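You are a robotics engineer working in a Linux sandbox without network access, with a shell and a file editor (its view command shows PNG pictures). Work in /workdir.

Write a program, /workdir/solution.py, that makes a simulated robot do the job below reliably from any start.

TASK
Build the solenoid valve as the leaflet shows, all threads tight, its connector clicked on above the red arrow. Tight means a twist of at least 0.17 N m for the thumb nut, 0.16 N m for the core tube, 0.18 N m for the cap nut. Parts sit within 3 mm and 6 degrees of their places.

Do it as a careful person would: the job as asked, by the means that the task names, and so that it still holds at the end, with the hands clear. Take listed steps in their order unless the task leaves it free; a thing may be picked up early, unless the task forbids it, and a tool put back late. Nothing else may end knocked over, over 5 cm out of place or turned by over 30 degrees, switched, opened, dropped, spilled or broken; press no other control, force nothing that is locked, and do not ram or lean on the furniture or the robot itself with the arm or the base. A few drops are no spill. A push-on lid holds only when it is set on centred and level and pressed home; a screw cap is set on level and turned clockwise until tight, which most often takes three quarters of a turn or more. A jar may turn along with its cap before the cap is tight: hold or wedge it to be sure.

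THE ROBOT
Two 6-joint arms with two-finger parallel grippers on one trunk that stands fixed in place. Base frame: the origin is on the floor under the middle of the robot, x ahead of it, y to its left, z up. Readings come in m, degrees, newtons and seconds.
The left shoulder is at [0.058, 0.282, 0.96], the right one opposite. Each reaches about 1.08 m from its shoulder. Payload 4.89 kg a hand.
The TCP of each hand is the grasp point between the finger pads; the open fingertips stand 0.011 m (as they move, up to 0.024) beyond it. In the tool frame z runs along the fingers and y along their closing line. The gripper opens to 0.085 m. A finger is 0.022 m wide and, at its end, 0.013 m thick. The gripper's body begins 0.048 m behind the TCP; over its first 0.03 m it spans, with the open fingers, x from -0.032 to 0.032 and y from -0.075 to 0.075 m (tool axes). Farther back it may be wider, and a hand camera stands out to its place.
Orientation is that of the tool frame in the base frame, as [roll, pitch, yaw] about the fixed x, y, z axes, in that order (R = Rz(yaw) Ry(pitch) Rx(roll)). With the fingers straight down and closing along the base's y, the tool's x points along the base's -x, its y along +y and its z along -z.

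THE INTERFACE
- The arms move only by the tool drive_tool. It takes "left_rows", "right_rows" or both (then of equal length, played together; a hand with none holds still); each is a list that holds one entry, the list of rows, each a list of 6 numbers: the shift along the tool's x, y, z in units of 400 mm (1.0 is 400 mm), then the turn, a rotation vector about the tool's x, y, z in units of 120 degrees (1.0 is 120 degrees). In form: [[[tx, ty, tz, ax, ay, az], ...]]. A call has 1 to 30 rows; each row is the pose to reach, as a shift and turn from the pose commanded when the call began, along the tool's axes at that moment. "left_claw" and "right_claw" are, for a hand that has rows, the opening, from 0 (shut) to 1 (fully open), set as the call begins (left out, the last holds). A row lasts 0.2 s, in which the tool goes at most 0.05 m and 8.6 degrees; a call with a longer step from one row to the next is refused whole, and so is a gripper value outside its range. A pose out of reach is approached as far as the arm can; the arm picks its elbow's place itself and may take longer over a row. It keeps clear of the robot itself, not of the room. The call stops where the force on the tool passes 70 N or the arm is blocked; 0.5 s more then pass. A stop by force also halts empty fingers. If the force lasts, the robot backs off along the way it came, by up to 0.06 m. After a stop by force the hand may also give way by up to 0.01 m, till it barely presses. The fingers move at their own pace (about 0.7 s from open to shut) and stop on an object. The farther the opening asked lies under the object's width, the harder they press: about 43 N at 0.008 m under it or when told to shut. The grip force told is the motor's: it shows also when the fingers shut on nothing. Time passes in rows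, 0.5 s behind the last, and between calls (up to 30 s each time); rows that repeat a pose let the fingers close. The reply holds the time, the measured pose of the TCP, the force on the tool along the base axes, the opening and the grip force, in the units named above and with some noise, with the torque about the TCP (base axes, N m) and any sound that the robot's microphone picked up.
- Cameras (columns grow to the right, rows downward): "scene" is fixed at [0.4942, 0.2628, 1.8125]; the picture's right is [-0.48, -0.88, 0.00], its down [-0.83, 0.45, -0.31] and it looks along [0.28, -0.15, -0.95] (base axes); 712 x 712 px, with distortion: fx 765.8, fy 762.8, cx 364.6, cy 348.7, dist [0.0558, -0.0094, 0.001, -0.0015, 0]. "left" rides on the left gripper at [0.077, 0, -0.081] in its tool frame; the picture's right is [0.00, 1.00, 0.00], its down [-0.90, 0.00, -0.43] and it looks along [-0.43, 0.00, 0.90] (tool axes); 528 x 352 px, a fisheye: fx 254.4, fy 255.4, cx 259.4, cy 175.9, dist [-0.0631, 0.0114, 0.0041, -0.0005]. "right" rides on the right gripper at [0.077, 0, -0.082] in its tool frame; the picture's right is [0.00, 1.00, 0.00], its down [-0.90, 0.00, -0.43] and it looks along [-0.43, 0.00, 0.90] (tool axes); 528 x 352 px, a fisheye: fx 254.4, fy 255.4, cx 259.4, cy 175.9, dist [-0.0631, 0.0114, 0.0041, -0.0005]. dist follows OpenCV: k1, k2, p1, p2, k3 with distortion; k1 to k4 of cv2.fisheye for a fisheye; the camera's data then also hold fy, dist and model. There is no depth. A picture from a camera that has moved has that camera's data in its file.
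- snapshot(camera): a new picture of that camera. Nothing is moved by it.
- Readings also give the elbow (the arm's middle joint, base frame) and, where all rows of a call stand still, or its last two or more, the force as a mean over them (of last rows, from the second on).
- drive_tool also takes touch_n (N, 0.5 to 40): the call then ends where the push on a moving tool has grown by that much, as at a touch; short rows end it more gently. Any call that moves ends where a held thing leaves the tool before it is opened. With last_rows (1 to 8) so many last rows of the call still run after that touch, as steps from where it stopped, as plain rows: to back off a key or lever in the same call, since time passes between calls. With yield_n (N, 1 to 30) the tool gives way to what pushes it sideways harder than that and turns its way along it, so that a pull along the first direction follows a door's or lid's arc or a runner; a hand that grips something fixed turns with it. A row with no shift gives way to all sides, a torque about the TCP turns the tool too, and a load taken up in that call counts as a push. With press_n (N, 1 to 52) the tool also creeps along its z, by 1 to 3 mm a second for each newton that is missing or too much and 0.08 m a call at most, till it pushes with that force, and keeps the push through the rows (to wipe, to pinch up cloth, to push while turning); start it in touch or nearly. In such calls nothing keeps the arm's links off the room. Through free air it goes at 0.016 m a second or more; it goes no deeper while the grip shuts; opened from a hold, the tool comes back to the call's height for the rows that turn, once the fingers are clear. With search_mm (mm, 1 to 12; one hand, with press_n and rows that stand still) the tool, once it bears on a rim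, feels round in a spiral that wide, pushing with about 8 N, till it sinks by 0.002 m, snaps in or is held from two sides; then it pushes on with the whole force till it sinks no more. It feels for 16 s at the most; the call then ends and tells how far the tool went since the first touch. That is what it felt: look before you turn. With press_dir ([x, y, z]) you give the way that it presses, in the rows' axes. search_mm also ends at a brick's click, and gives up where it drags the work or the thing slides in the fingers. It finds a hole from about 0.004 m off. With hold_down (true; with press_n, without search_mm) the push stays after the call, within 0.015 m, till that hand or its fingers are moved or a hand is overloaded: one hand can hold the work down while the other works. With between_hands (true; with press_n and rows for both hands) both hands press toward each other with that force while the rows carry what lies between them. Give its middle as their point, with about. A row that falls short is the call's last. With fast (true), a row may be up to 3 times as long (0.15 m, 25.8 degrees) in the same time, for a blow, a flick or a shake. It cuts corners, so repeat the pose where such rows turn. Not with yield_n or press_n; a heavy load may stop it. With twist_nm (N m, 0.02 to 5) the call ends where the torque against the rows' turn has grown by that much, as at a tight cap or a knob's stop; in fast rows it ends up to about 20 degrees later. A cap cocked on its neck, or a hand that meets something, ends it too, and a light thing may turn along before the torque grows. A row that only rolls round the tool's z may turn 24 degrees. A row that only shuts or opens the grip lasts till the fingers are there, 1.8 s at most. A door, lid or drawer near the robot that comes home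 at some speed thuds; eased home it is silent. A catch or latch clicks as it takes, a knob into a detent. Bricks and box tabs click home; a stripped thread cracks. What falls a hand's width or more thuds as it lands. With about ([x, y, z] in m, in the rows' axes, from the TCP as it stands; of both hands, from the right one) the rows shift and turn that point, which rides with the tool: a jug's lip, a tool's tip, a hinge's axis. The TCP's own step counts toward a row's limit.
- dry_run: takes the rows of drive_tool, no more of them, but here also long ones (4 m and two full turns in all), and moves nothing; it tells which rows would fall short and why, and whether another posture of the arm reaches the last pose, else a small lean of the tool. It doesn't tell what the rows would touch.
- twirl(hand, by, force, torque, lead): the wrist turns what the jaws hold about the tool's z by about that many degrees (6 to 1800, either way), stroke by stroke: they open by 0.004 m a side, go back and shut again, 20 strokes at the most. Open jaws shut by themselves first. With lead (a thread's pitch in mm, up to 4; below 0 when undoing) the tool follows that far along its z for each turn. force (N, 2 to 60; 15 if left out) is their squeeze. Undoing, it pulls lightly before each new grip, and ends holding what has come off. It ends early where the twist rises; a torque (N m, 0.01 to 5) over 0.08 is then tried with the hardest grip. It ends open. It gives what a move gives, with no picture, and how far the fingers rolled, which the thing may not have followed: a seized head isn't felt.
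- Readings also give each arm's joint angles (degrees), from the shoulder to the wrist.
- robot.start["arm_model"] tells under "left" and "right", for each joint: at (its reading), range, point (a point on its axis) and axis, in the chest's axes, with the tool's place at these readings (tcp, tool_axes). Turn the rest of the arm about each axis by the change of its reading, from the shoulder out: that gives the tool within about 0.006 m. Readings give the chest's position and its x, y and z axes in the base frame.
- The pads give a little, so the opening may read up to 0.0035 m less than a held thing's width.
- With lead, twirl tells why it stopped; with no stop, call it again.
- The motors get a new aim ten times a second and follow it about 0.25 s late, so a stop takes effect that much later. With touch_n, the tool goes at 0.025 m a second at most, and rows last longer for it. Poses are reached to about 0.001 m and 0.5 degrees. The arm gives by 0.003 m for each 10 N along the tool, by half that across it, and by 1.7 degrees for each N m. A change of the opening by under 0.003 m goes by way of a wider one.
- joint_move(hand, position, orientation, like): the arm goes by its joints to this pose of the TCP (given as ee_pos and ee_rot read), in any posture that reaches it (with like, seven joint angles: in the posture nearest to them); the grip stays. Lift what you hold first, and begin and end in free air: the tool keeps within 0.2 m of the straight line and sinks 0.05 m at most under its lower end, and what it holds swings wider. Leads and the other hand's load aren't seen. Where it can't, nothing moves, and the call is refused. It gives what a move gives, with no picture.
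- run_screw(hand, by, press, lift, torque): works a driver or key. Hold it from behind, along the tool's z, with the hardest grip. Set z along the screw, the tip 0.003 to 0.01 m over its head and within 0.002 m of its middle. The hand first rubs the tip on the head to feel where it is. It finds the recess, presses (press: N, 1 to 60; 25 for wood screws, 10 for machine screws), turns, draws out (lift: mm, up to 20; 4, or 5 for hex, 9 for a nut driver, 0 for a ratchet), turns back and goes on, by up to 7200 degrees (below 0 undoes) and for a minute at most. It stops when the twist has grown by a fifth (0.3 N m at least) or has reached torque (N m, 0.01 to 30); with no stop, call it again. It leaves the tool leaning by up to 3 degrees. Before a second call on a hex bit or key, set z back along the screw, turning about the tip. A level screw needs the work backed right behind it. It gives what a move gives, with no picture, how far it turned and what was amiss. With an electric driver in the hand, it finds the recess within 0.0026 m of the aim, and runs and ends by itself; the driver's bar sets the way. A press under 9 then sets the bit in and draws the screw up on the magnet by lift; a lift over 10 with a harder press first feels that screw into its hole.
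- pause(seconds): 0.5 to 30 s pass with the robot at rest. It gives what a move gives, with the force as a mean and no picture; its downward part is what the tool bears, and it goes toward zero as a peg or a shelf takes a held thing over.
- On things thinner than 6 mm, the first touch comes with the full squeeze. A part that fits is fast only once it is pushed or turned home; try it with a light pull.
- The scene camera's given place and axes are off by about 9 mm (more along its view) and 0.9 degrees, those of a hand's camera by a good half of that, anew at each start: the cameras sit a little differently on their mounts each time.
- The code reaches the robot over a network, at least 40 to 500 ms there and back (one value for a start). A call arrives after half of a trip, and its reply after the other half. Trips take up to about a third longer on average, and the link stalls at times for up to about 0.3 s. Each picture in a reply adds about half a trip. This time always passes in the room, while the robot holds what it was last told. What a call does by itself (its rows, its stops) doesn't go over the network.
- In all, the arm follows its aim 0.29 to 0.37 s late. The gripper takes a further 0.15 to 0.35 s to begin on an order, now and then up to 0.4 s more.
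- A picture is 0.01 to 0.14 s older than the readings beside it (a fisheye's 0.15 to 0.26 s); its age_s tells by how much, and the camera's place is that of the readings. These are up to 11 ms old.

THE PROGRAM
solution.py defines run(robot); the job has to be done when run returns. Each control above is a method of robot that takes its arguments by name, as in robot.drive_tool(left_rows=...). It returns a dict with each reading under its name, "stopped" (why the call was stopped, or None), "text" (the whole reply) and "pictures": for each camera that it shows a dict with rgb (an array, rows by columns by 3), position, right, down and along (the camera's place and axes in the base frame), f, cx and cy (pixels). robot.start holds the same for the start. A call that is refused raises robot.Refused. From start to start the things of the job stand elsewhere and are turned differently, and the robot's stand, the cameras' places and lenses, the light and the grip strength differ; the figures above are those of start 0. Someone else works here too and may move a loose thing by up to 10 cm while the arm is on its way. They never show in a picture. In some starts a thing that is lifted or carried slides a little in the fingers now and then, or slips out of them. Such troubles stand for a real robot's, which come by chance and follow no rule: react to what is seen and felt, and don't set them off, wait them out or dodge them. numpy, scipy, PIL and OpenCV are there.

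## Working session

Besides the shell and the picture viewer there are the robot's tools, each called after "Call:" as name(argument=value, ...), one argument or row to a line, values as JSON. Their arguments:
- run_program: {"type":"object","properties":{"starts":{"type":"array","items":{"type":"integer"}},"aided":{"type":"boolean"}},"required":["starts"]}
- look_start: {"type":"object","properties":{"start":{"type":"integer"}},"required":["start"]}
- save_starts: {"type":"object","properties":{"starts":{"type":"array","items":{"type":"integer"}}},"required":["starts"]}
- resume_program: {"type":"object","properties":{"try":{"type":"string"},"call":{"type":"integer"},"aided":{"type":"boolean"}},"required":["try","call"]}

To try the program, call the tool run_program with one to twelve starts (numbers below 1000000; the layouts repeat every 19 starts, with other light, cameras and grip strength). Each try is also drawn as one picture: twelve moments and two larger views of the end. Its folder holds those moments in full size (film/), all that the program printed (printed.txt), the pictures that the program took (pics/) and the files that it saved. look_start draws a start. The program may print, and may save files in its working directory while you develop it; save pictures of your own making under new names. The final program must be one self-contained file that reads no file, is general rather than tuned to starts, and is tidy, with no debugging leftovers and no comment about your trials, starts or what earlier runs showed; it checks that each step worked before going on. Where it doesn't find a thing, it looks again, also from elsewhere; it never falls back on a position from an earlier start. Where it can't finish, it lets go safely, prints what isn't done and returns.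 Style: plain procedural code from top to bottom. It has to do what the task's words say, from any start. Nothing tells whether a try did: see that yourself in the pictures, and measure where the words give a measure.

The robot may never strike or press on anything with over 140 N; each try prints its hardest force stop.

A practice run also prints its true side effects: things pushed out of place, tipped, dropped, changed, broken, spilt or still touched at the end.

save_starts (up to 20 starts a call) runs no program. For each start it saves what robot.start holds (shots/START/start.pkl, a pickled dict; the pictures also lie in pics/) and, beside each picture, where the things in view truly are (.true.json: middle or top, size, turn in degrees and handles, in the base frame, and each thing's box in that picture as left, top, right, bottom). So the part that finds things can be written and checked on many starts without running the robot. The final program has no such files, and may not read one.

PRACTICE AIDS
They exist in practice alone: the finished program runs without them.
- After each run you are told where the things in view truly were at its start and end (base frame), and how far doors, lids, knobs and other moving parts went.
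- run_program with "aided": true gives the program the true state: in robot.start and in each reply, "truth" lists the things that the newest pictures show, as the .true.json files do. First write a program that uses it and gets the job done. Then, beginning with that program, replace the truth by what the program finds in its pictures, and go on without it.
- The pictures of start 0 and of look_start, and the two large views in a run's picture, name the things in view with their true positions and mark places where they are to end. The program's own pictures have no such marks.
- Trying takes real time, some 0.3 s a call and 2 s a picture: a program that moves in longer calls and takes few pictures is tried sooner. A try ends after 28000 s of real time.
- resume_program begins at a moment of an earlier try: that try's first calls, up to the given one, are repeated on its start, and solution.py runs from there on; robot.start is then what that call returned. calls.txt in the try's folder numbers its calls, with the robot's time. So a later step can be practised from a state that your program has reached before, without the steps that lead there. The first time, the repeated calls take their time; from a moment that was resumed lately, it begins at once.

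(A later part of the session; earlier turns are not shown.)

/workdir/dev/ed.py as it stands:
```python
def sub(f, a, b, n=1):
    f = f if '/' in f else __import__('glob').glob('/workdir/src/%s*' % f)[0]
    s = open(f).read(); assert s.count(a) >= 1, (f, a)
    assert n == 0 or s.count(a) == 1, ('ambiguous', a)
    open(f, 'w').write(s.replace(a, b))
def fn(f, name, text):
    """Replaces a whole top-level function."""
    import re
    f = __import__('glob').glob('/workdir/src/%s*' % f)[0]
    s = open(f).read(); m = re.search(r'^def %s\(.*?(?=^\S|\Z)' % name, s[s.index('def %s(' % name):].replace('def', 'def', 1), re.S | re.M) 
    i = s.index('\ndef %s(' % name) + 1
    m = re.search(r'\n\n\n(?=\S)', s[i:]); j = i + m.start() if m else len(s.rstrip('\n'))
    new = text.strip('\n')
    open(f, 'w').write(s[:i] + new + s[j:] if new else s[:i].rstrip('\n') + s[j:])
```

View /workdir/tmp/v144.png

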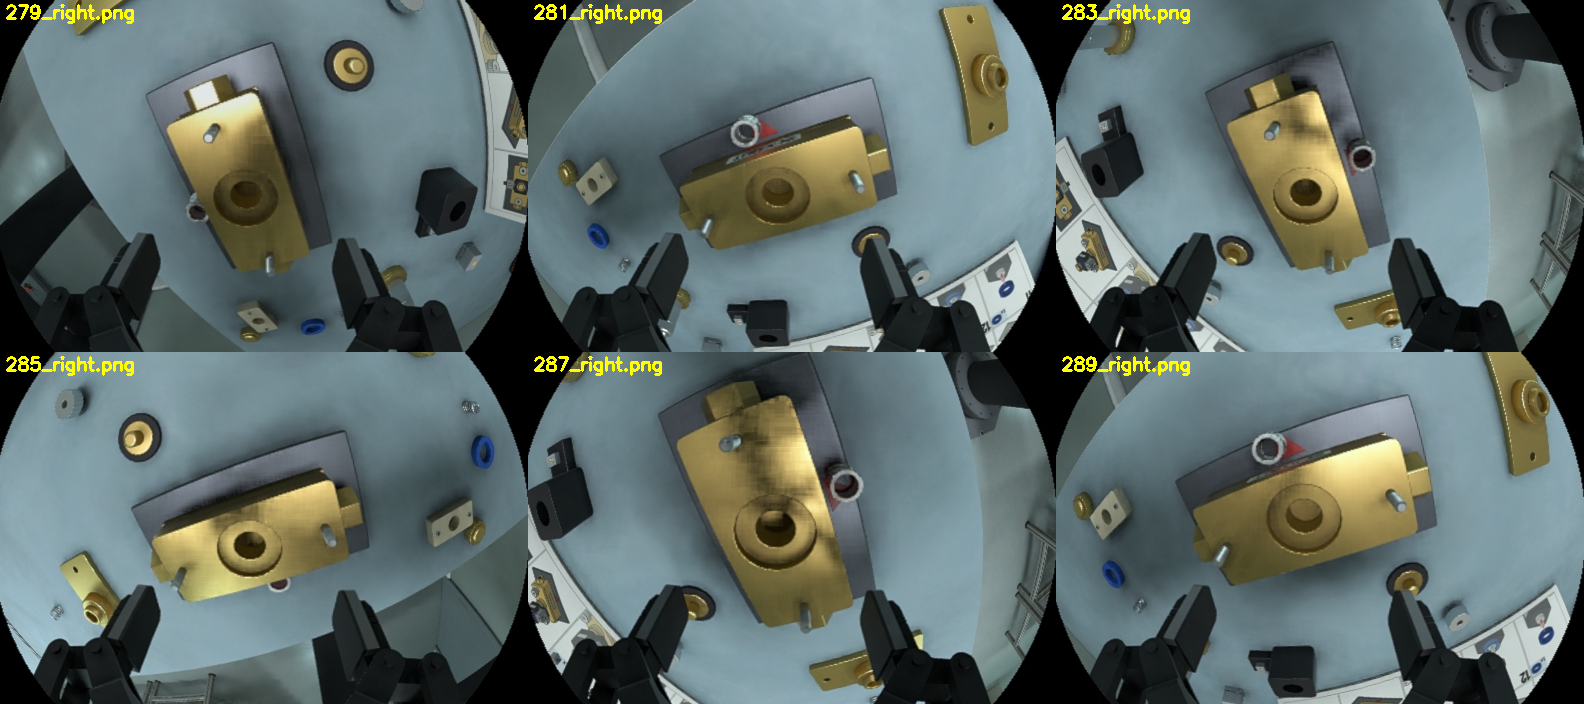

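```bash
cd /workdir && cat tmp/e43.py && cmp solution.py tmp/solution_027.py && echo same
```

```text
import sys; sys.path.insert(0,'/workdir/dev')
from ed import *
sub('d','''def search(name):
    """Looks closely at the likeliest places for a part, till one clearly shows it or all have been seen."""''',
'''def search_bench(name):
    """Looks closely at the likeliest places for a part, till one clearly shows it. Tells whether it was found."""''')
sub('d','''        S.clutter = clutter_of(*ground_cover(S.swept + close, S.as_swept), S.as_swept)
''','''        S.clutter = clutter_of(*ground_cover(S.swept + close, S.as_swept), S.as_swept)
    return bool(found)


def perches(views, name, valve):
    """The poses in which the views may show a part resting on the valve's plate or top, each with its score."""
    shape, solid, points = SHAPES[name], shape_of(S.valve) + (PORTS,), cloud(SHAPES[name], 3)
    top = max(prism[6] for prism in solid if 50 < prism[2] < 70)
    ledges = [(x, y, 7.5) for x, y in product(range(-72, 73, 24), (-38, 38))] + \\
        [(x, y, top) for x, y in product(range(-48, 49, 24), (-14, 14))]
    set_aside(views, [])
    for ledge, rest in product(np.array(ledges), rest_poses(name)):
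        clear = [view for view in nearest(views, apply(valve, ledge), 4)
                 if not hidden(solid, ledge[None] + (0, 0, 14), apply(inv(valve), camera(view)[:3, 3]))[0]]
        for pose in placings(clear, shape, apply(valve, ledge), rest, 15) if len(clear) > 1 else ():
            pose = refined(clear, shape, pose)
            local = apply(inv(valve) @ pose, points)
            if inside(solid, np.r_[local.mean(0)[:2], ledge[2] - 1]) and not inside(solid, local, 1.5).any():
                yield support(clear, shape, pose, [(solid, valve)]) * looks_fit(clear, name, shape, pose), pose


def search_valve(name):
    """Looks all over the valve for a part that has fallen onto it."""
    hand = HANDS[int(S.valve.pose[1, 3] < 0)]
    valve = sight_valve(hand)
    views = views_of(hand, valve[:3, 3], [(0, 0, 100, yaw, 0) for yaw in range(-135, 136, 45)])
    offers = [(score / doubts(name, pose[:3, 3]) ** 0.3, pose) for score, pose in perches(views, name, valve)]
    score, pose = max(offers, key=lambda offer: offer[0], default=(0, None))
    note('perched', name, score, pose is not None and pose[:3, 3])
    if score > 0.3:
        S.things = [new_thing(name, pose)] + [thing for thing in S.things if thing.name != name]
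''')
sub('a','''# How much redder, bluer''','''PORTS = box(77, 13, 1, 7.5, 36)     # the pipe ports at the body's ends
# How much redder, bluer''')
sub('f','''        search(step.name)
''','''        if not search_bench(step.name) and S.troubles:
            search_valve(step.name)
''')
sub('e','''    place, wary = np.r_[middle_of(part)[:2], S.level[hand]], S.sweeps > 1 or tilt_of(part.pose) > 15
''','''    perch = apply(part.pose, cloud(SHAPES[part.name], 3))[:, 2].min() - S.level[hand]
    perch, wary = perch * (perch > 4.5), S.sweeps > 1 or tilt_of(part.pose) > 15
    place = np.r_[middle_of(part)[:2], S.level[hand] + perch]
''')
sub('e','''    set_aside(views, others)
''','''    set_aside(views, [] if perch else others)
''')
same
```

```bash
cd /workdir && diff -ru tmp/src_027 src; cat dev/mk.sh; cat dev/final.py
```

```text
diff -ru tmp/src_027/a_head.py src/a_head.py
--- tmp/src_027/a_head.py	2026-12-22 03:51:26.930931094 +0000
+++ src/a_head.py	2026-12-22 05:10:37.421479849 +0000
@@ -174,6 +174,7 @@
     'connector': (box(12.7, 10.85, 1.5, 0, 29.7), box(5.3, 5.5, 1, 14.5, 21.5, 0, -16.3), rod(3.7, 29.7, 29.9)),
     'block': (box(28, 14, 3, 0, 16), bore(8, 0, 16)),    # no part of the valve, but its hole looks like one
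 }
+PORTS = box(77, 13, 1, 7.5, 36)     # the pipe ports at the body's ends
 # How much redder, bluer and brighter than the mat each part looks (logarithms).
 COLOURS = {'valve body': (0.18, -0.27, -0.2), 'strainer': (0.08, -0.03, -0.17), 'diaphragm': (0.21, -0.31, -0.46),
            'large spring': (0.05, -0.02, -0.25), 'bonnet': (0.23, -0.42, -0.04), 'thumb nut': (0.08, -0.03, 0),
diff -ru tmp/src_027/d_survey.py src/d_survey.py
--- tmp/src_027/d_survey.py	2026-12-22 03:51:26.931052513 +0000
+++ src/d_survey.py	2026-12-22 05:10:37.420349597 +0000
@@ -305,8 +305,8 @@
     return places
 
 
-def search(name):
-    """Looks closely at the likeliest places for a part, till one clearly shows it or all have been seen."""
+def search_bench(name):
+    """Looks closely at the likeliest places for a part, till one clearly shows it. Tells whether it was found."""
     found = []
     for place in leads(name)[:5]:
         close = views_round(HANDS[int(place[1] < 0)], place)
@@ -328,6 +328,36 @@
                                           apart(middle_of(thing), middle_of(part)) > 14]
                                 for things in (S.things, S.as_swept))
         S.clutter = clutter_of(*ground_cover(S.swept + close, S.as_swept), S.as_swept)
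+    return bool(found)
+
+
+def perches(views, name, valve):
+    """The poses in which the views may show a part resting on the valve's plate or top, each with its score."""
+    shape, solid, points = SHAPES[name], shape_of(S.valve) + (PORTS,), cloud(SHAPES[name], 3)
+    top = max(prism[6] for prism in solid if 50 < prism[2] < 70)
+    ledges = [(x, y, 7.5) for x, y in product(range(-72, 73, 24), (-38, 38))] + \
+        [(x, y, top) for x, y in product(range(-48, 49, 24), (-14, 14))]
+    set_aside(views, [])
+    for ledge, rest in product(np.array(ledges), rest_poses(name)):
+        clear = [view for view in nearest(views, apply(valve, ledge), 4)
+                 if not hidden(solid, ledge[None] + (0, 0, 14), apply(inv(valve), camera(view)[:3, 3]))[0]]
+        for pose in placings(clear, shape, apply(valve, ledge), rest, 15) if len(clear) > 1 else ():
+            pose = refined(clear, shape, pose)
+            local = apply(inv(valve) @ pose, points)
+            if inside(solid, np.r_[local.mean(0)[:2], ledge[2] - 1]) and not inside(solid, local, 1.5).any():
+                yield support(clear, shape, pose, [(solid, valve)]) * looks_fit(clear, name, shape, pose), pose
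+
+
+def search_valve(name):
+    """Looks all over the valve for a part that has fallen onto it."""
+    hand = HANDS[int(S.valve.pose[1, 3] < 0)]
+    valve = sight_valve(hand)
+    views = views_of(hand, valve[:3, 3], [(0, 0, 100, yaw, 0) for yaw in range(-135, 136, 45)])
+    offers = [(score / doubts(name, pose[:3, 3]) ** 0.3, pose) for score, pose in perches(views, name, valve)]
+    score, pose = max(offers, key=lambda offer: offer[0], default=(0, None))
+    note('perched', name, score, pose is not None and pose[:3, 3])
+    if score > 0.3:
+        S.things = [new_thing(name, pose)] + [thing for thing in S.things if thing.name != name]
 
 
 def survey():
diff -ru tmp/src_027/e_hold.py src/e_hold.py
--- tmp/src_027/e_hold.py	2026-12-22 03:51:26.931015009 +0000
+++ src/e_hold.py	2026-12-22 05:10:37.423306118 +0000
@@ -69,7 +69,9 @@
 def examine(hand, part, stance):
     """Looks closely at a part, at last from over a stance, to make sure of what it is and to learn just how it lies.
     After a mishap it may have fallen over, and so is seen from all round."""
-    place, wary = np.r_[middle_of(part)[:2], S.level[hand]], S.sweeps > 1 or tilt_of(part.pose) > 15
+    perch = apply(part.pose, cloud(SHAPES[part.name], 3))[:, 2].min() - S.level[hand]
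+    perch, wary = perch * (perch > 4.5), S.sweeps > 1 or tilt_of(part.pose) > 15
+    place = np.r_[middle_of(part)[:2], S.level[hand] + perch]
     over = stance + (0, 0, max(prism[6] for prism in SHAPES[part.name]) / 2 + 12, 0, 0)
     above = over + np.r_[77 * heading(stance[3]), 0, 0]
     if stance[4] or room(hand, above + (0, 0, 40, 0, 0), 85, terrain()) < 8:
@@ -82,7 +84,7 @@
     for thing in others if not S.troubles else ():
         if any(has_left(view, thing) for view in views):
             raise Trouble(f'the {thing.name} is not where it was')
-    set_aside(views, others)
+    set_aside(views, [] if perch else others)
     pose = identify(views, part.name, place, 12, wary)
     if pose is None or has_left(views[-1], new_thing(part.name, pose)):
         raise Trouble(f'the {part.name} is not where it seemed to be')
diff -ru tmp/src_027/f_build.py src/f_build.py
--- tmp/src_027/f_build.py	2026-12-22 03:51:26.931094945 +0000
+++ src/f_build.py	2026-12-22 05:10:37.422219869 +0000
@@ -100,7 +100,8 @@
 def fetch(step):
     """Takes the step's part, first standing it up or moving it nearer if need be. Gives the hand and its yaw to be."""
     if not any(thing.name == step.name and (thing.sure or not S.troubles) for thing in S.things):
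-        search(step.name)
+        if not search_bench(step.name) and S.troubles:
+            search_valve(step.name)
     parts = [thing for thing in S.things if thing.name == step.name]
     if not parts:
         raise Trouble(f'the {step.name} has not been seen')
#!/bin/bash
cd /workdir; cat src/*.py dev/rec.py "$@" > solution.py; python3 -m py_compile solution.py && wc -l solution.py; rm -rf __pycache__
"""Joins src/*.py without the note(...) statements into solution.py."""
import ast, glob
text = ''.join(open(f).read() for f in sorted(glob.glob('/workdir/src/*.py')))
drop = set()
for node in ast.walk(ast.parse(text)):
    if isinstance(node, ast.Expr) and isinstance(node.value, ast.Call) and getattr(node.value.func, 'id', '') == 'note':
        drop |= set(range(node.lineno, node.end_lineno + 1))
text = ''.join(l for i, l in enumerate(text.splitlines(True), 1) if i not in drop)
tree = ast.parse(text)
for f in ast.walk(tree):
    if isinstance(f, ast.FunctionDef):
        st = {n.id for n in ast.walk(f) if isinstance(n, ast.Name) and isinstance(n.ctx, ast.Store)} | {a.arg for a in f.args.args}
        ld = {n.id for n in ast.walk(f) if isinstance(n, ast.Name) and isinstance(n.ctx, ast.Load)}
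        if st - ld - {'_'}: print('unused in', f.name, st - ld - {'_'})
names = [n.id for n in ast.walk(tree) if isinstance(n, ast.Name) and isinstance(n.ctx, ast.Load)]
for n in tree.body:
    for x in ([n.name] if isinstance(n, (ast.FunctionDef, ast.ClassDef)) else [t.id for t in n.targets] if isinstance(n, ast.Assign) else [(a.asname or a.name) for a in n.names] if isinstance(n, (ast.Import, ast.ImportFrom)) else []):
        if x not in names and x != 'run': print('never used', x)
assert 'note' not in names
open('/workdir/solution.py', 'w').write(text)
print(len(text.splitlines()), 'lines; longest', max(map(len, text.splitlines())), '; over 120:', sum(len(l) > 120 for l in text.splitlines()))
```

```bash
cd /workdir && cat src/f_build.py; cat tmp/p6.py; cat dev/rec.py
```

```text
# ---------------------------------------------------------------- building

def place_of(step, valve):
    turn = S.coil_turn if step.name in ('coil', 'connector') else 0
    return valve @ frame(turn=(0, 0, turn)) @ frame((step.x, step.y, step.seat))


def work_stance(step, valve, yaw, height):
    """The upright stance with the fingertips at this height over the bench, at a step's place."""
    return np.r_[place_of(step, valve)[:2, 3], valve[2, 3] + height + 24, yaw, 0]


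def builders(step, valve, spare=3):
    """The arms that reach a step's place with the fingers straight down."""
    height = max(step.mouth, 60, 136 * (step.mouth > 110 or step.y != 0)) + slack(step.name) + 2 + GRIPS[step.name][1]
    return [hand for hand in HANDS if reaches(hand, work_stance(step, valve, 0, height), spare)]


def bring_valve_in_reach():
    """Drags the valve the least way that brings all its places into the reach of an arm."""
    for _ in range(8):
        valve, maps = S.valve, terrain([S.valve])
        if all(builders(step, valve.pose) for step in STEPS[S.done:]):
            return
        moves = sorted(product(range(16, 130, 6), range(110, 251, 10), range(-24, 25, 8)),
                       key=lambda move: move[0] + abs(move[2]) / 2 + 40 * (move[0] > 45))
        grips = [(hand, grip_at(valve, yaw, lean)[0]) for lean in (0, -15, 15, -30, 28)
                 for hand in HANDS for yaw in grip_yaws(valve)]
        grips = [(hand, stance) for hand, stance in grips
                 if reaches(hand, stance + (0, 0, 50, 0, 0), 3) and room(hand, stance, 70, maps)]
        for far, way, turn in moves:
            place = valve.pose[:3, 3]
            change = [frame(place + share * far * heading(way), (0, 0, share * turn)) @ frame(-place)
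                      for share in (0.25, 0.5, 0.75, 1)]
            if all(builders(step, change[-1] @ valve.pose, 9) for step in STEPS[S.done:]) and \
                    not any(maps[4][cells(apply(c @ valve.pose, cloud(shape_of(valve), 4)))].any() for c in change):
                drags = [(hand, stance, np.r_[apply(change[-1], stance[:3]), stance[3] + turn, stance[4]])
                         for hand, stance in grips]
                drags = [drag for drag in drags if room(drag[0], drag[2], 70, maps)]
                if drags:
                    break
        else:
            raise Trouble('no way to bring the valve into reach')
        hand, stance, goal = drags[0]
        note('drag', hand, far, way, turn, stance)
        sight_valve(hand)
        valve.width = grip_width(valve)
        take(hand, valve, stance)
        follow(hand, resampled(np.array([stance_of(hand), goal]), 3, 1.5))
        let_go(hand)
        S.sighted = {}
        sight_valve(hand)
    raise Trouble('the valve does not come into reach')


def plan_build(part, step, hands, at_part, at_valve):
    """A hand, a grip and a yaw at the valve that take an upright part straight to its place; or None."""
    offers, square, part.width = [], not is_round(SHAPES[part.name][0]), grip_width(part)
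    for hand in hands if tilt_of(part.pose) < 15 else ():
        valve = S.sighted.get(hand, S.valve.pose)
        facing = bearing(hand, valve[:3, 3]) + 9 * SIDE[hand]
        fits = lru_cache(None)(lambda yaw: room(hand, work_stance(step, valve, yaw, step.stop + GRIPS[part.name][1]),
                                                part.width + 14, at_valve))
        grip = grip_at(part, grip_yaws(part)[0], 0)[0]
        for yaw in grip_yaws(part):
            stance = np.r_[grip[:3], yaw, 0]
            space = reaches(hand, stance + (0, 0, 50, 0, 0), 3) and grip_room(hand, stance, part.width, at_part)
            turn = yaw_of(valve) - yaw_of(part.pose)
            ends = yaw + turn + np.arange(-720, 721, 180 if part.name == 'bonnet' else 360) if square else \
                round(facing, -1) + np.arange(-60, 61, 30)
            for end in ends if space else ():
                if abs(end - facing) < 160 and fits(end):
                    effort = abs(yaw - stance_of(hand)[3]) / 150 + abs(end - yaw) / 200 + abs(end - facing) / 300
                    reach = max(apart(stance, S.shoulder[hand]), apart(valve[:3, 3], S.shoulder[hand]))
                    worth = math.log(min(space, 12) * min(fits(end), 12)) - effort - reach / 200
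                    offers.append((worth, hand, stance, end))
    return max(offers, key=lambda offer: offer[0])[1:] if offers else None


def plan_move(part, step, near_hand):
    """The next move with a part: hand, grip, and either the yaw at the valve or a stance to set it down at first.
    A part that stays lying is to lie across the arm, for so it can be stood up."""
    hands = builders(step, S.valve.pose)
    for trim, grips in ((0, proper_grips), (6, proper_grips), (6, makeshift_grips)):
        S.trim = trim
        maps = terrain([part]), terrain([part, S.valve])
        plan = near_hand in hands and plan_build(part, step, [near_hand], *maps) or plan_build(part, step, hands, *maps)
        if plan:
            return *plan, None
        for hand, stance, goal in restagings(part, grips(part), hands, maps[0]):
            landed = new_thing(part.name, landing(part.name, tool_at(goal) @ part.in_tool))
            across = abs(landed.pose[:3, 2] @ heading(bearing(hand, goal))) < 0.7
            if across if tilt_of(landed.pose) > 15 else plan_build(landed, step, hands, *maps):
                return hand, stance, None, goal
    raise Trouble(f'no way to take hold of the {part.name}')


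def fetch(step):
    """Takes the step's part, first standing it up or moving it nearer if need be. Gives the hand and its yaw to be."""
    if not any(thing.name == step.name and (thing.sure or not S.troubles) for thing in S.things):
        if not search_bench(step.name) and S.troubles:
            search_valve(step.name)
    parts = [thing for thing in S.things if thing.name == step.name]
    if not parts:
        raise Trouble(f'the {step.name} has not been seen')
    parts.sort(key=lambda part: apart(part.pose[:3, 3], S.valve.pose[:3, 3]))
    part, examined = parts[S.troubles // 2 % len(parts)], None
    earlier, S.tried = S.tried, S.tried + [(part.name, middle_of(part))]
    for _ in range(14):
        hand, stance, yaw, goal = plan_move(part, step, examined)
        note('plan', part.name, 'build' if goal is None else 'restage', hand, stance, yaw, goal)
        if goal is None:
            sight_valve(hand)
        if examined != hand:
            examine(hand, part, stance)
            examined = hand
            continue
        take(hand, part, stance)
        S.tried = earlier
        if goal is None:
            return hand, yaw
        set_down(hand, goal)
        examined = None
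    raise Trouble(f'the {step.name} can not be brought to the valve')


def foot(hand):
    """Where the held part's foot is; its height counts from the bench."""
    return (tool(hand) @ S.held[hand].in_tool)[:3, 3] - (0, 0, S.level[hand])


def check_hold(hand, view):
    """Sees how the part sits in the fingers now. A slide shows against the picture taken when it was gripped."""
    part = S.held[hand]
    shape, (before, in_tool) = SHAPES[part.name], part.as_gripped
    points = cloud(shape, 0.7 + shape[0][2] / 40)
    points = apply(in_tool, points[~hidden(shape, points, apply(inv(before.tool @ in_tool), camera(before)[:3, 3]))])
    uv, shown = in_sight(before, apply(before.tool, points))
    then, slides, alike = sample(before.field, uv[None])[0], np.arange(0, slack(part.name), 0.4), []
    for slid in slides:
        uv, still = in_sight(view, apply(view.tool, points + (0, 0, slid)))
        a, b = then[shown & still].ravel(), sample(view.field, uv[None])[0][shown & still].ravel()
        alike.append(a @ b / (norm(a) * norm(b) + 1e-6))
    slid = slides[np.argmax(alike)] if max(alike) > max(alike[0] + 0.08, 0.35) else 0
    in_tool = frame((0, 0, slid)) @ in_tool
    seen = inv(view.tool) @ fit([view], shape, view.tool @ in_tool, (0.4, 0.4, 1, 0, 0, 0 if is_round(shape[0]) else 3),
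                                (2.5, 1.5, 1, 0.7))
    note('hold', part.name, 'slid %.1f alike %.2f %.2f' % (slid, alike[0], max(alike)), 'fit', seen[:3, 3] - in_tool[:3, 3],
         'yaw %.1f' % yaw_of(inv(in_tool) @ seen))
    seen[[0, 2], 3] = in_tool[[0, 2], 3]
    part.in_tool = seen


def check_valve(hand, view):
    """Makes sure that the valve still stands where it was sighted."""
    part, shape = S.held[hand], shape_of(S.valve)
    cover = [(SHAPES[part.name], tool(hand) @ part.in_tool)]
    pose = fit([view], shape, S.sighted[hand], (2, 2, 0, 0, 0, 2), (3, 2, 1, 0.7), cover)
    moved = inv(S.sighted[hand]) @ pose
    note('valve', moved[:2, 3], 'yaw %.2f' % yaw_of(moved), 'sup %.2f' % support([view], shape, pose, cover))
    if support([view], shape, pose, cover) < 0.25 or norm(moved[:2, 3]) > 2.5 or abs(yaw_of(moved)) > 2:
        raise Trouble('the valve is not where it was')


def aim(hand, place, within):
    """Brings the held part over its place, turned as it has to be."""
    part = S.held[hand]
    for _ in range(0 if is_round(SHAPES[part.name][0]) else 3):
        turn = wrap(yaw_of(place) - yaw_of(tool(hand) @ part.in_tool), 180)
        if abs(turn) > 0.3:
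            drive(hand, [frame(turn=(0, 0, -turn * share)) for share in (0.5, 1, 1)])
    centre(hand, part.in_tool[:3, 3], place[:3, 3], within)


def lower(hand, height, touch=3):
    """Lowers the held part's foot gently to a height; tells whether it touched on the way."""
    touched = shift(hand, (0, 0, height - foot(hand)[2]), 1.3, touch_n=touch)
    check_grip(hand)
    return bool(touched)


def feel_in(hand, middle):
    """Rubs the held part lightly over ever farther points round a middle, giving way where it is pushed aside.
    Tells whether it sank."""
    top = foot(hand)[2]
    for k in range(12):
        way, push = (middle + 0.5 * math.sqrt(k) * heading(137.5 * k) - foot(hand))[:2], force(hand)[:2]
        way = np.r_[way / 4 + push / 6 if norm(push) > 2.2 else way, 0] @ tool(hand)[:3, :3]
        drive(hand, [frame(way * share) for share in (0.33, 0.67, 1, 1)], press_n=3)
        check_grip(hand)
        if foot(hand)[2] < top - 1.5:
            note('felt in', k, (foot(hand) - middle)[:2], foot(hand)[2] - top, force(hand))
            return True
    return False


def clicks_on(hand):
    """Presses the held connector, at need feeling round for the plug; tells whether it was heard to go home."""
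    for feeling in ({}, {'search_mm': 2.5}):
        drive(hand, [np.eye(4)] * 8, press_n=14, **feeling)
        note('pressed', feeling, foot(hand), force(hand), [l for l in S.last['text'].split('\n') if 'heard' in l], S.last['stopped'])
        check_grip(hand)
        if S.snapped:
            return True
    return False


def sinks(hand, step, place):
    """Lowers the held part to its stop, feeling for the way where it meets a rim or binds. Tells if it got there,
    or, on the studs or the tube, so near that it settles by its own weight."""
    def guided():
        return step.name in ('bonnet', 'coil') and foot(hand)[2] < step.mouth - 4
    for _ in range(16):
        touched = lower(hand, step.stop - 5, 6 if guided() else 3)
        note('down', step.name, 'at', (foot(hand) - place[:3, 3])[:2], 'over stop %.1f' % (foot(hand)[2] - step.stop), force(hand), touched)
        if not touched:
            raise Trouble(f'nothing bears the {step.name}')
        if step.name == 'connector':
            return foot(hand)[2] < step.mouth + 2.5 and clicks_on(hand)
        if foot(hand)[2] < step.stop + min(2.5, (step.mouth - step.stop) / 2):
            return True
        if not feel_in(hand, foot(hand) if guided() else place[:3, 3]):
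            break
    return guided() and foot(hand)[2] < step.stop + 8


def insert(hand, step, place):
    """Brings the held part into its place. Where it doesn't go in, lifts it and looks again."""
    for _ in range(3):
        view, S.snapped = look(hand), False
        check_hold(hand, view)
        check_valve(hand, view)
        aim(hand, place, 1.0)
        if not lower(hand, step.mouth + 3):
            aim(hand, place, 0.4)
        if sinks(hand, step, place):
            return
        shift(hand, (0, 0, step.mouth + slack(step.name) - foot(hand)[2]), 3)
        check_grip(hand)
    raise Trouble(f'the {step.name} does not go in')


def tighten(hand, step):
    """Twists a part by its widest rim with the hardest grip, step by step, and gives the greatest twist that the wrist
    has felt. A weak grip slips before the part is firm, but gains a little with each stroke. The steps are short on
    the tube's hexagon, where the fingers have leverage enough to strain the thread."""
    valve, width = S.sighted[hand], 2 * max(prism[2] for prism in SHAPES[step.name])
    facing = bearing(hand, valve[:3, 3]) + 9 * SIDE[hand]
    stance = work_stance(step, valve, facing + wrap(yaw_of(valve) - facing, 180) + 42, step.rim + tip_reach(width) - 24)
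    felt, pace = 0, 2 if step.name == 'core tube' else 7
    set_fingers(hand, width + 9)
    for _ in range(3):
        follow(hand, resampled(np.array([stance_of(hand), np.r_[stance[:2], tool(hand)[2, 3], stance[3:]]]), 5, 7))
        centre(hand, np.zeros(3), stance, 0.6)
        shift(hand, (0, 0, stance[2] - tool(hand)[2, 3]), 3, touch_n=5)
        set_fingers(hand, 0)
        for turn in [0] + [pace] * (84 // pace):
            if felt > FIRM or abs(gap(hand) - width) > 3:
                break
            drive(hand, [frame(turn=(0, 0, turn))])
            felt = max(felt, S.last[hand + '_wrist_torque'][2])
        note('tighten', step.name, felt, gap(hand), S.last[hand + '_finger_force'], force(hand))
        set_fingers(hand, width + 9)
        if felt > FIRM:
            break
    return felt


def screw(hand, step):
    """Runs the part down its thread and tightens it."""
    valve, turns = S.sighted[hand], (step.stop - step.seat) / PITCH
    goal = work_stance(step, valve, bearing(hand, valve[:3, 3]) + 9 * SIDE[hand], step.tips)
    if apart(tool(hand)[:3, 3], goal) > 3:
        travel(hand, goal, grip_width(new_thing(step.name, np.eye(4))) + 9)
    for turn in range(1, round(turns) + 4):
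        if tilt_of(tool(hand)) < 179.1:
            follow(hand, [stance_of(hand) * (1, 1, 1, 1, 0)] * 2)
        if abs(goal[2] - tool(hand)[2, 3]) > 0.9:
            shift(hand, (0, 0, goal[2] - tool(hand)[2, 3]), 4, touch_n=6)
        centre(hand, np.zeros(3), goal, 0.6)
        S.last = S.robot.twirl(hand=hand, by=360, lead=PITCH, torque=SNUG)
        note('screwed', step.name, turn, S.last.get('fingers rolled'), S.last['stopped'])
        felt = tighten(hand, step) if S.last['stopped'] or turn > turns else 0
        if felt > step.twist + 0.02:
            print(f'The {step.name} is tight: {felt:.2f} N m.')
            S.sighted = {}
            return
    raise Trouble(f'the {step.name} does not get tight')


def built(steps):
    """What these steps add to the valve body's shape."""
    return tuple((x + step.x, y + step.y, hx, hy, corner, z0 + step.seat, z1 + step.seat, sign) for step in steps
                 for x, y, hx, hy, corner, z0, z1, sign in SHAPES[step.name] if sign > 0 or z1 > 25)


def inspect(hand, step):
    """Looks for a step's part on the valve. Gives its pose against its place, or None if it doesn't show there.
    A part that was brought there, and is found nowhere else sweep after sweep, may show more faintly."""
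    valve = sight_valve(hand)
    shape, place = SHAPES[step.name], place_of(step, valve)
    cover = [(SHAPES['valve body'] + built(other for other in STEPS[:S.done] if other is not step), valve)]
    facing = bearing(hand, place[:3, 3]) + 9 * SIDE[hand]
    yaws = facing + np.array([45, -45]) * np.sign(stance_of(hand)[3] - facing + 1e-6)
    views = [view_from(hand, work_stance(step, valve, yaw, step.stop + 20) + np.r_[25 * heading(yaw), 0, 0])
             for yaw in yaws]
    give = (1, 1, 0.3, 0.5, 0.5, 0 if is_round(shape[0]) else 4)
    tries = [fit(views, shape, frame((0, 0, high)) @ place, give, (2, 1.5, 1, 0.7), cover)
             for high in (0, *range(4, round(max(18, step.mouth - step.seat)) + 1, 4))]
    scores = [support(views, shape, pose, cover) for pose in tries]
    best = int(np.argmax(np.array(scores) - 0.1 * (np.arange(len(tries)) > 0)))
    off = inv(place) @ tries[best]
    note('inspected', step.name, off[:3, 3], 'tilt %.1f yaw %.1f' % (tilt_of(off), yaw_of(off)), np.array(scores[:5]), scores[best])
    return off if scores[best] > step.shows * np.clip(1.12 - 0.12 * S.troubles * S.placed, 0.6, 1) else None


def left_on_valve(hand, step):
    """After a mishap at the valve, a part that has gone from the bench may be at its place: its pose against that."""
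    on_bench = sum(thing.name == step.name and thing.sure for thing in S.things)
    if on_bench < [other.name for other in STEPS[S.done:]].count(step.name) and (S.placed or S.troubles > 2):
        S.valve.extra = built(STEPS[:S.done + 1])
        return inspect(hand, step)
    return None


def take_back(hand, step, off):
    """Takes hold again of a part that has stuck on its way in. Gives the hand and its yaw to be."""
    part = new_thing(step.name, place_of(step, S.sighted[hand]) @ off)
    plan = plan_build(part, step, [hand], *[terrain([S.valve])] * 2)
    if not plan:
        raise Trouble(f'no way to take hold of the {step.name}')
    S.things.append(part)
    take(hand, part, plan[1])
    return hand, plan[2]


def square_coil(hand):
    """Sees how the coil stands. If the cap nut has taken it and the tube back a little, turns it home again."""
    step = next(step for step in STEPS if step.name == 'coil')
    for last in (False, False, True):
        off = inspect(hand, step)
        if off is None:
            raise Trouble('the coil is not to be seen')
        S.coil_turn += yaw_of(off)
        note('coil stands', S.coil_turn)
        if last or S.troubles or S.coil_turn < 2.5:
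            return
        take_back(hand, step, np.eye(4))
        drive(hand, [frame(turn=(0, 0, S.coil_turn * min(row / 10, 1))) for row in range(1, 13)], twist_nm=0.45)
        note('squared', S.last['stopped'], S.last[hand + '_wrist_torque'], force(hand))
        let_go(hand)
        S.things, S.sighted = S.things[:-1], {}


def build(step):
    """Does one step of the leaflet, and sees that it worked."""
    bring_valve_in_reach()
    hand = min(builders(step, S.valve.pose),
               key=lambda h: apart(S.shoulder[h], S.valve.pose[:3, 3]) - 200 * (h in S.sighted))
    off = left_on_valve(hand, step)
    if off is None or off[2, 3] > 3.5 + (step.stop - step.seat) * (step.twist > 0):
        S.valve.extra = built(STEPS[:S.done])
        if step.name == 'connector':
            square_coil(hand)
        hand, yaw = fetch(step) if off is None else take_back(hand, step, off)
        S.held[hand].as_gripped, S.placed = (look(hand), S.held[hand].in_tool), False
        travel(hand, work_stance(step, S.sighted[hand], yaw, step.mouth + 10 + GRIPS[step.name][1]))
        S.placed = True
        insert(hand, step, place_of(step, S.sighted[hand]))
        S.things = [thing for thing in S.things if thing is not S.held[hand]]
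        S.valve.extra = built(STEPS[:S.done + 1])
        let_go(hand)
    if step.twist:
        screw(hand, step)
    off = inspect(hand, step)
    if off is None or off[2, 3] > 3.5:
        raise Trouble(f'the {step.name} does not sit in its place')
    S.done, S.placed = S.done + 1, False


def make_safe():
    """Sets down what a hand still holds, and takes both hands up."""
    for hand in HANDS:
        part = S.held[hand]
        try:
            if part and gap(hand) < part.width - 3:
                S.held[hand] = None
            elif part and part is not S.valve:
                shift(hand, (0, 0, 12), 4)
                stance = stance_of(hand)
                goal = next(set_down_stances(hand, part, *stance[3:], free_spots(part, [hand]), terrain([part])), None)
                if goal is not None:
                    set_down(hand, goal)
                    S.placed = False
        except Trouble as trouble:
            print('While setting down:', trouble)
        if S.held[hand]:
            let_go(hand)
        goal = min(tool(hand)[2, 3] + 70, S.table + 175)
        for _ in range(2):
            if tool(hand)[2, 3] < goal - 5:
                shift(hand, (0, 0, goal - tool(hand)[2, 3]), 15)


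def begin(robot):
    chest = np.array(robot.start['chest position'])
    vars(S).update(robot=robot, last=robot.start, table=740, wall=-900, done=0, troubles=0, sweeps=0, trim=0,
                   things=[], tried=[], balked=[], sighted={}, level={}, trail={},
                   calibrated=False, placed=False, snapped=False, coil_turn=0,
                   valve=new_thing('valve body', None), held=dict.fromkeys(HANDS), mount={h: np.eye(4) for h in HANDS},
                   shoulder={h: 1000 * (chest + robot.start['arm_model'][h]['point'][0]) for h in HANDS},
                   clutter=np.float32(np.clip(1.9 * (GROUND[..., 0] - 900), 80, 280)))


def run(robot):
    begin(robot)
    while S.done < len(STEPS) and S.troubles < 8:
        try:
            if S.troubles or not S.sweeps:
                survey()
            build(STEPS[S.done])
            S.troubles = 0
        except (Trouble, robot.Refused, ValueError, IndexError, cv2.error) as trouble:
            note('TROUBLE', STEPS[S.done].name, trouble)
            print(f'Mishap at the {STEPS[S.done].name}: {trouble}.')
            S.troubles += 1
            make_safe()
    try:
        for hand in HANDS:
            travel(hand, parking(hand))
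    except (Trouble, robot.Refused) as trouble:
        print('While parking:', trouble)
    print('Not done: ' + ', '.join(step.name for step in STEPS[S.done:]) if STEPS[S.done:] else 'The valve is built.')
from pr import *
import time
run,done=sys.argv[1],int(sys.argv[2]); nums=[int(n) for n in sys.argv[3].split(',')]
G,view,seek=setup(run); S=G['S']; g=NS(**G); G['note']=lambda *a:None
k=int(run.split('start')[1])%19
T=[t for t in json.load(open('/workdir/shots/%d/pics/000_scene.true.json'%k))['things'] if t['name']=='valve body'][0]
S.wall=-650; S.valve.pose=g.frame(np.r_[np.array(T['centre'][:2])*1000,740],(0,0,T['yaw']))
allnums=sorted(int(f.split('/')[-1].split('_')[0]) for f in glob.glob(f'/workdir/runs/{run}/pics/*.png') if not f.split('/')[-1].startswith('000'))
views=[view(n) for n in nums]; hand=views[0].hand
hands=[('left' if glob.glob(f'/workdir/runs/{run}/pics/{n:03d}_left.png') else 'right') for n in allnums[:40]]
start=next(i for i in range(14,25) if hands[i]=='left')
cal=[view(n) for n in allnums[start+8*(hand=='right'):][:8]]
pose=g.seat_camera(cal,S.valve.pose); S.level[hand]=pose[2,3]
S.done=done; S.valve.extra=g.built(g.STEPS[:done]); S.valve.pose=pose=g.fit(views,g.shape_of(S.valve),pose,(3,3,0,0,0,4),(4,3,2,1.5,1,0.7))
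print(run,np.round(pose[:3,3]),g.support(views,g.shape_of(S.valve),pose))
for name in sys.argv[4:]:
    t=time.time(); o=sorted(g.perches(views,name,pose),key=lambda o:-o[0])
    print(name,'%.0fs'%(time.time()-t),[(round(s,2),np.round((g.inv(pose)@p)[:3,3]).tolist(),round(g.tilt_of(p))) for s,p in o[:4]],flush=True)


# ---- development recorder
import pickle as _pickle, time as _time, traceback as _tb
np.set_printoptions(precision=2, suppress=True, linewidth=200)
OUT = None; BUDGET = 5200
class Spy:
    def __init__(self, robot, live=True):
        self.r = robot; self.start = robot.start; self.Refused = robot.Refused; self.n = 0; self.truth = robot.start.get('truth'); self.live = live
        self.cpu = _time.process_time(); self.log = open('log.txt' if live else '/workdir/tmp/replay.txt', 'w', buffering=1)
        self.keep('start', {}, robot.start)
    def keep(self, name, kw, r):
        if self.live:
            r = dict(r)
            r['pictures'] = {c: dict(p, rgb=cv2.imencode('.png', p['rgb'])[1]) for c, p in (r.get('pictures') or {}).items()}
            with open('calls%02d.pkl' % (self.n // 300), 'ab') as f: _pickle.dump((name, kw, r), f)
    def __getattr__(self, name):
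        def call(**kw):
            self.n += 1
            if self.n > 3000 or S.last['t'] > BUDGET: raise SystemExit('budget')
            cpu = _time.process_time() - self.cpu
            kw = PROVOKE(self, name, kw)
            try:
                r = getattr(self.r, name)(**kw)
            except self.Refused as e:
                self.keep(name, kw, {'refused': str(e)}); print(self.n, name, 'REFUSED', e, file=self.log)
                raise
            self.keep(name, kw, r)
            self.cpu = _time.process_time()
            if name == 'snapshot':
                self.truth = r.get('truth')
                print(self.n, S.last['t'], 'snap', kw['camera'][0], 'cpu %.1f' % cpu if cpu > 1 else '', file=self.log)
            else:
                hs = [h for h in HANDS if h + '_rows' in kw or kw.get('hand') == h] or HANDS
                for h in hs:
                    extra = [l for l in r['text'].split('\n') if not l.startswith(('t:', 'left_', 'right_', 'chest', 'left joints', 'right joints'))]
                    rows = kw.get(h + '_rows')
                    print(self.n, r['t'], name[:5], h[0], {k: (round(v, 3) if isinstance(v, float) else v) for k, v in kw.items() if 'rows' not in k and k != 'hand'} or '', '' if rows is None else '%d %s' % (len(rows[0]), np.round(np.array(rows[0][-1]) * ([400] * 3 + [120] * 3), 1)),
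                          '->', np.round(np.array(r[h + '_ee_pos']) * 1000, 1), r[h + '_ee_rot'], 'F', r.get(h + '_mean force') or r[h + '_contact_force'], 'T', r[h + '_wrist_torque'], 'g', round(r[h + '_finger_gap'] * 1000, 1), r[h + '_finger_force'], ' | '.join(extra), 'cpu %.1f' % cpu if cpu > 1 else '', file=self.log)
            return r
        return call
def PROVOKE(spy, name, kw): return kw
def _true(name, place):
    name = {'bonnet': 'valve bonnet', 'coil': 'valve coil'}.get(name, name)
    out = []
    for t in S.robot.truth or ():
        if t['name'] == name:
            off = {'connector': 5.5, 'valve coil': 13.5}.get(name, 0)
            p = apply(frame(np.r_[np.array(t['centre'][:2]) * 1000, t['foot_top_z'][0] * 1000], (0, 0, t['yaw'])), np.array([0, off, 0.]))
            out.append((apart(p, place), '<true %s yaw %.0f tilt %.0f>' % (np.round(p, 0), t['yaw'], t['tilt'])))
    return min(out)[1] if out else ''
def note(*a):
    extra = ''
    if a[0] in ('seen', 'found'): extra = _true(a[1], a[3 if a[0] == 'seen' else 2])
    elif a[0] in ('calibrated', 'sighted'): extra = _true('valve body', a[2])
    elif a[0] in ('inspected', 'hold'): extra = _true(a[1], place_of(STEPS[S.done], S.valve.pose)[:3, 3])
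    text = ' '.join(str(round(float(x), 2)) if isinstance(x, (float, np.floating)) else str(x) for x in a)
    print('# [%d %.0fs]' % (S.robot.n, S.last['t']), text, extra, file=S.robot.log)
    if OUT: OUT(a, text + ' ' + extra)
_run = run
def run(robot):
    try:
        _run(Spy(robot))
    except BaseException:
        _tb.print_exc(file=S.robot.log); print(_tb.format_exc()[-700:])
    print('# rss', __import__('resource').getrusage(0).ru_maxrss // 1024, 'cpu %.0f' % _time.process_time(), file=S.robot.log)
```

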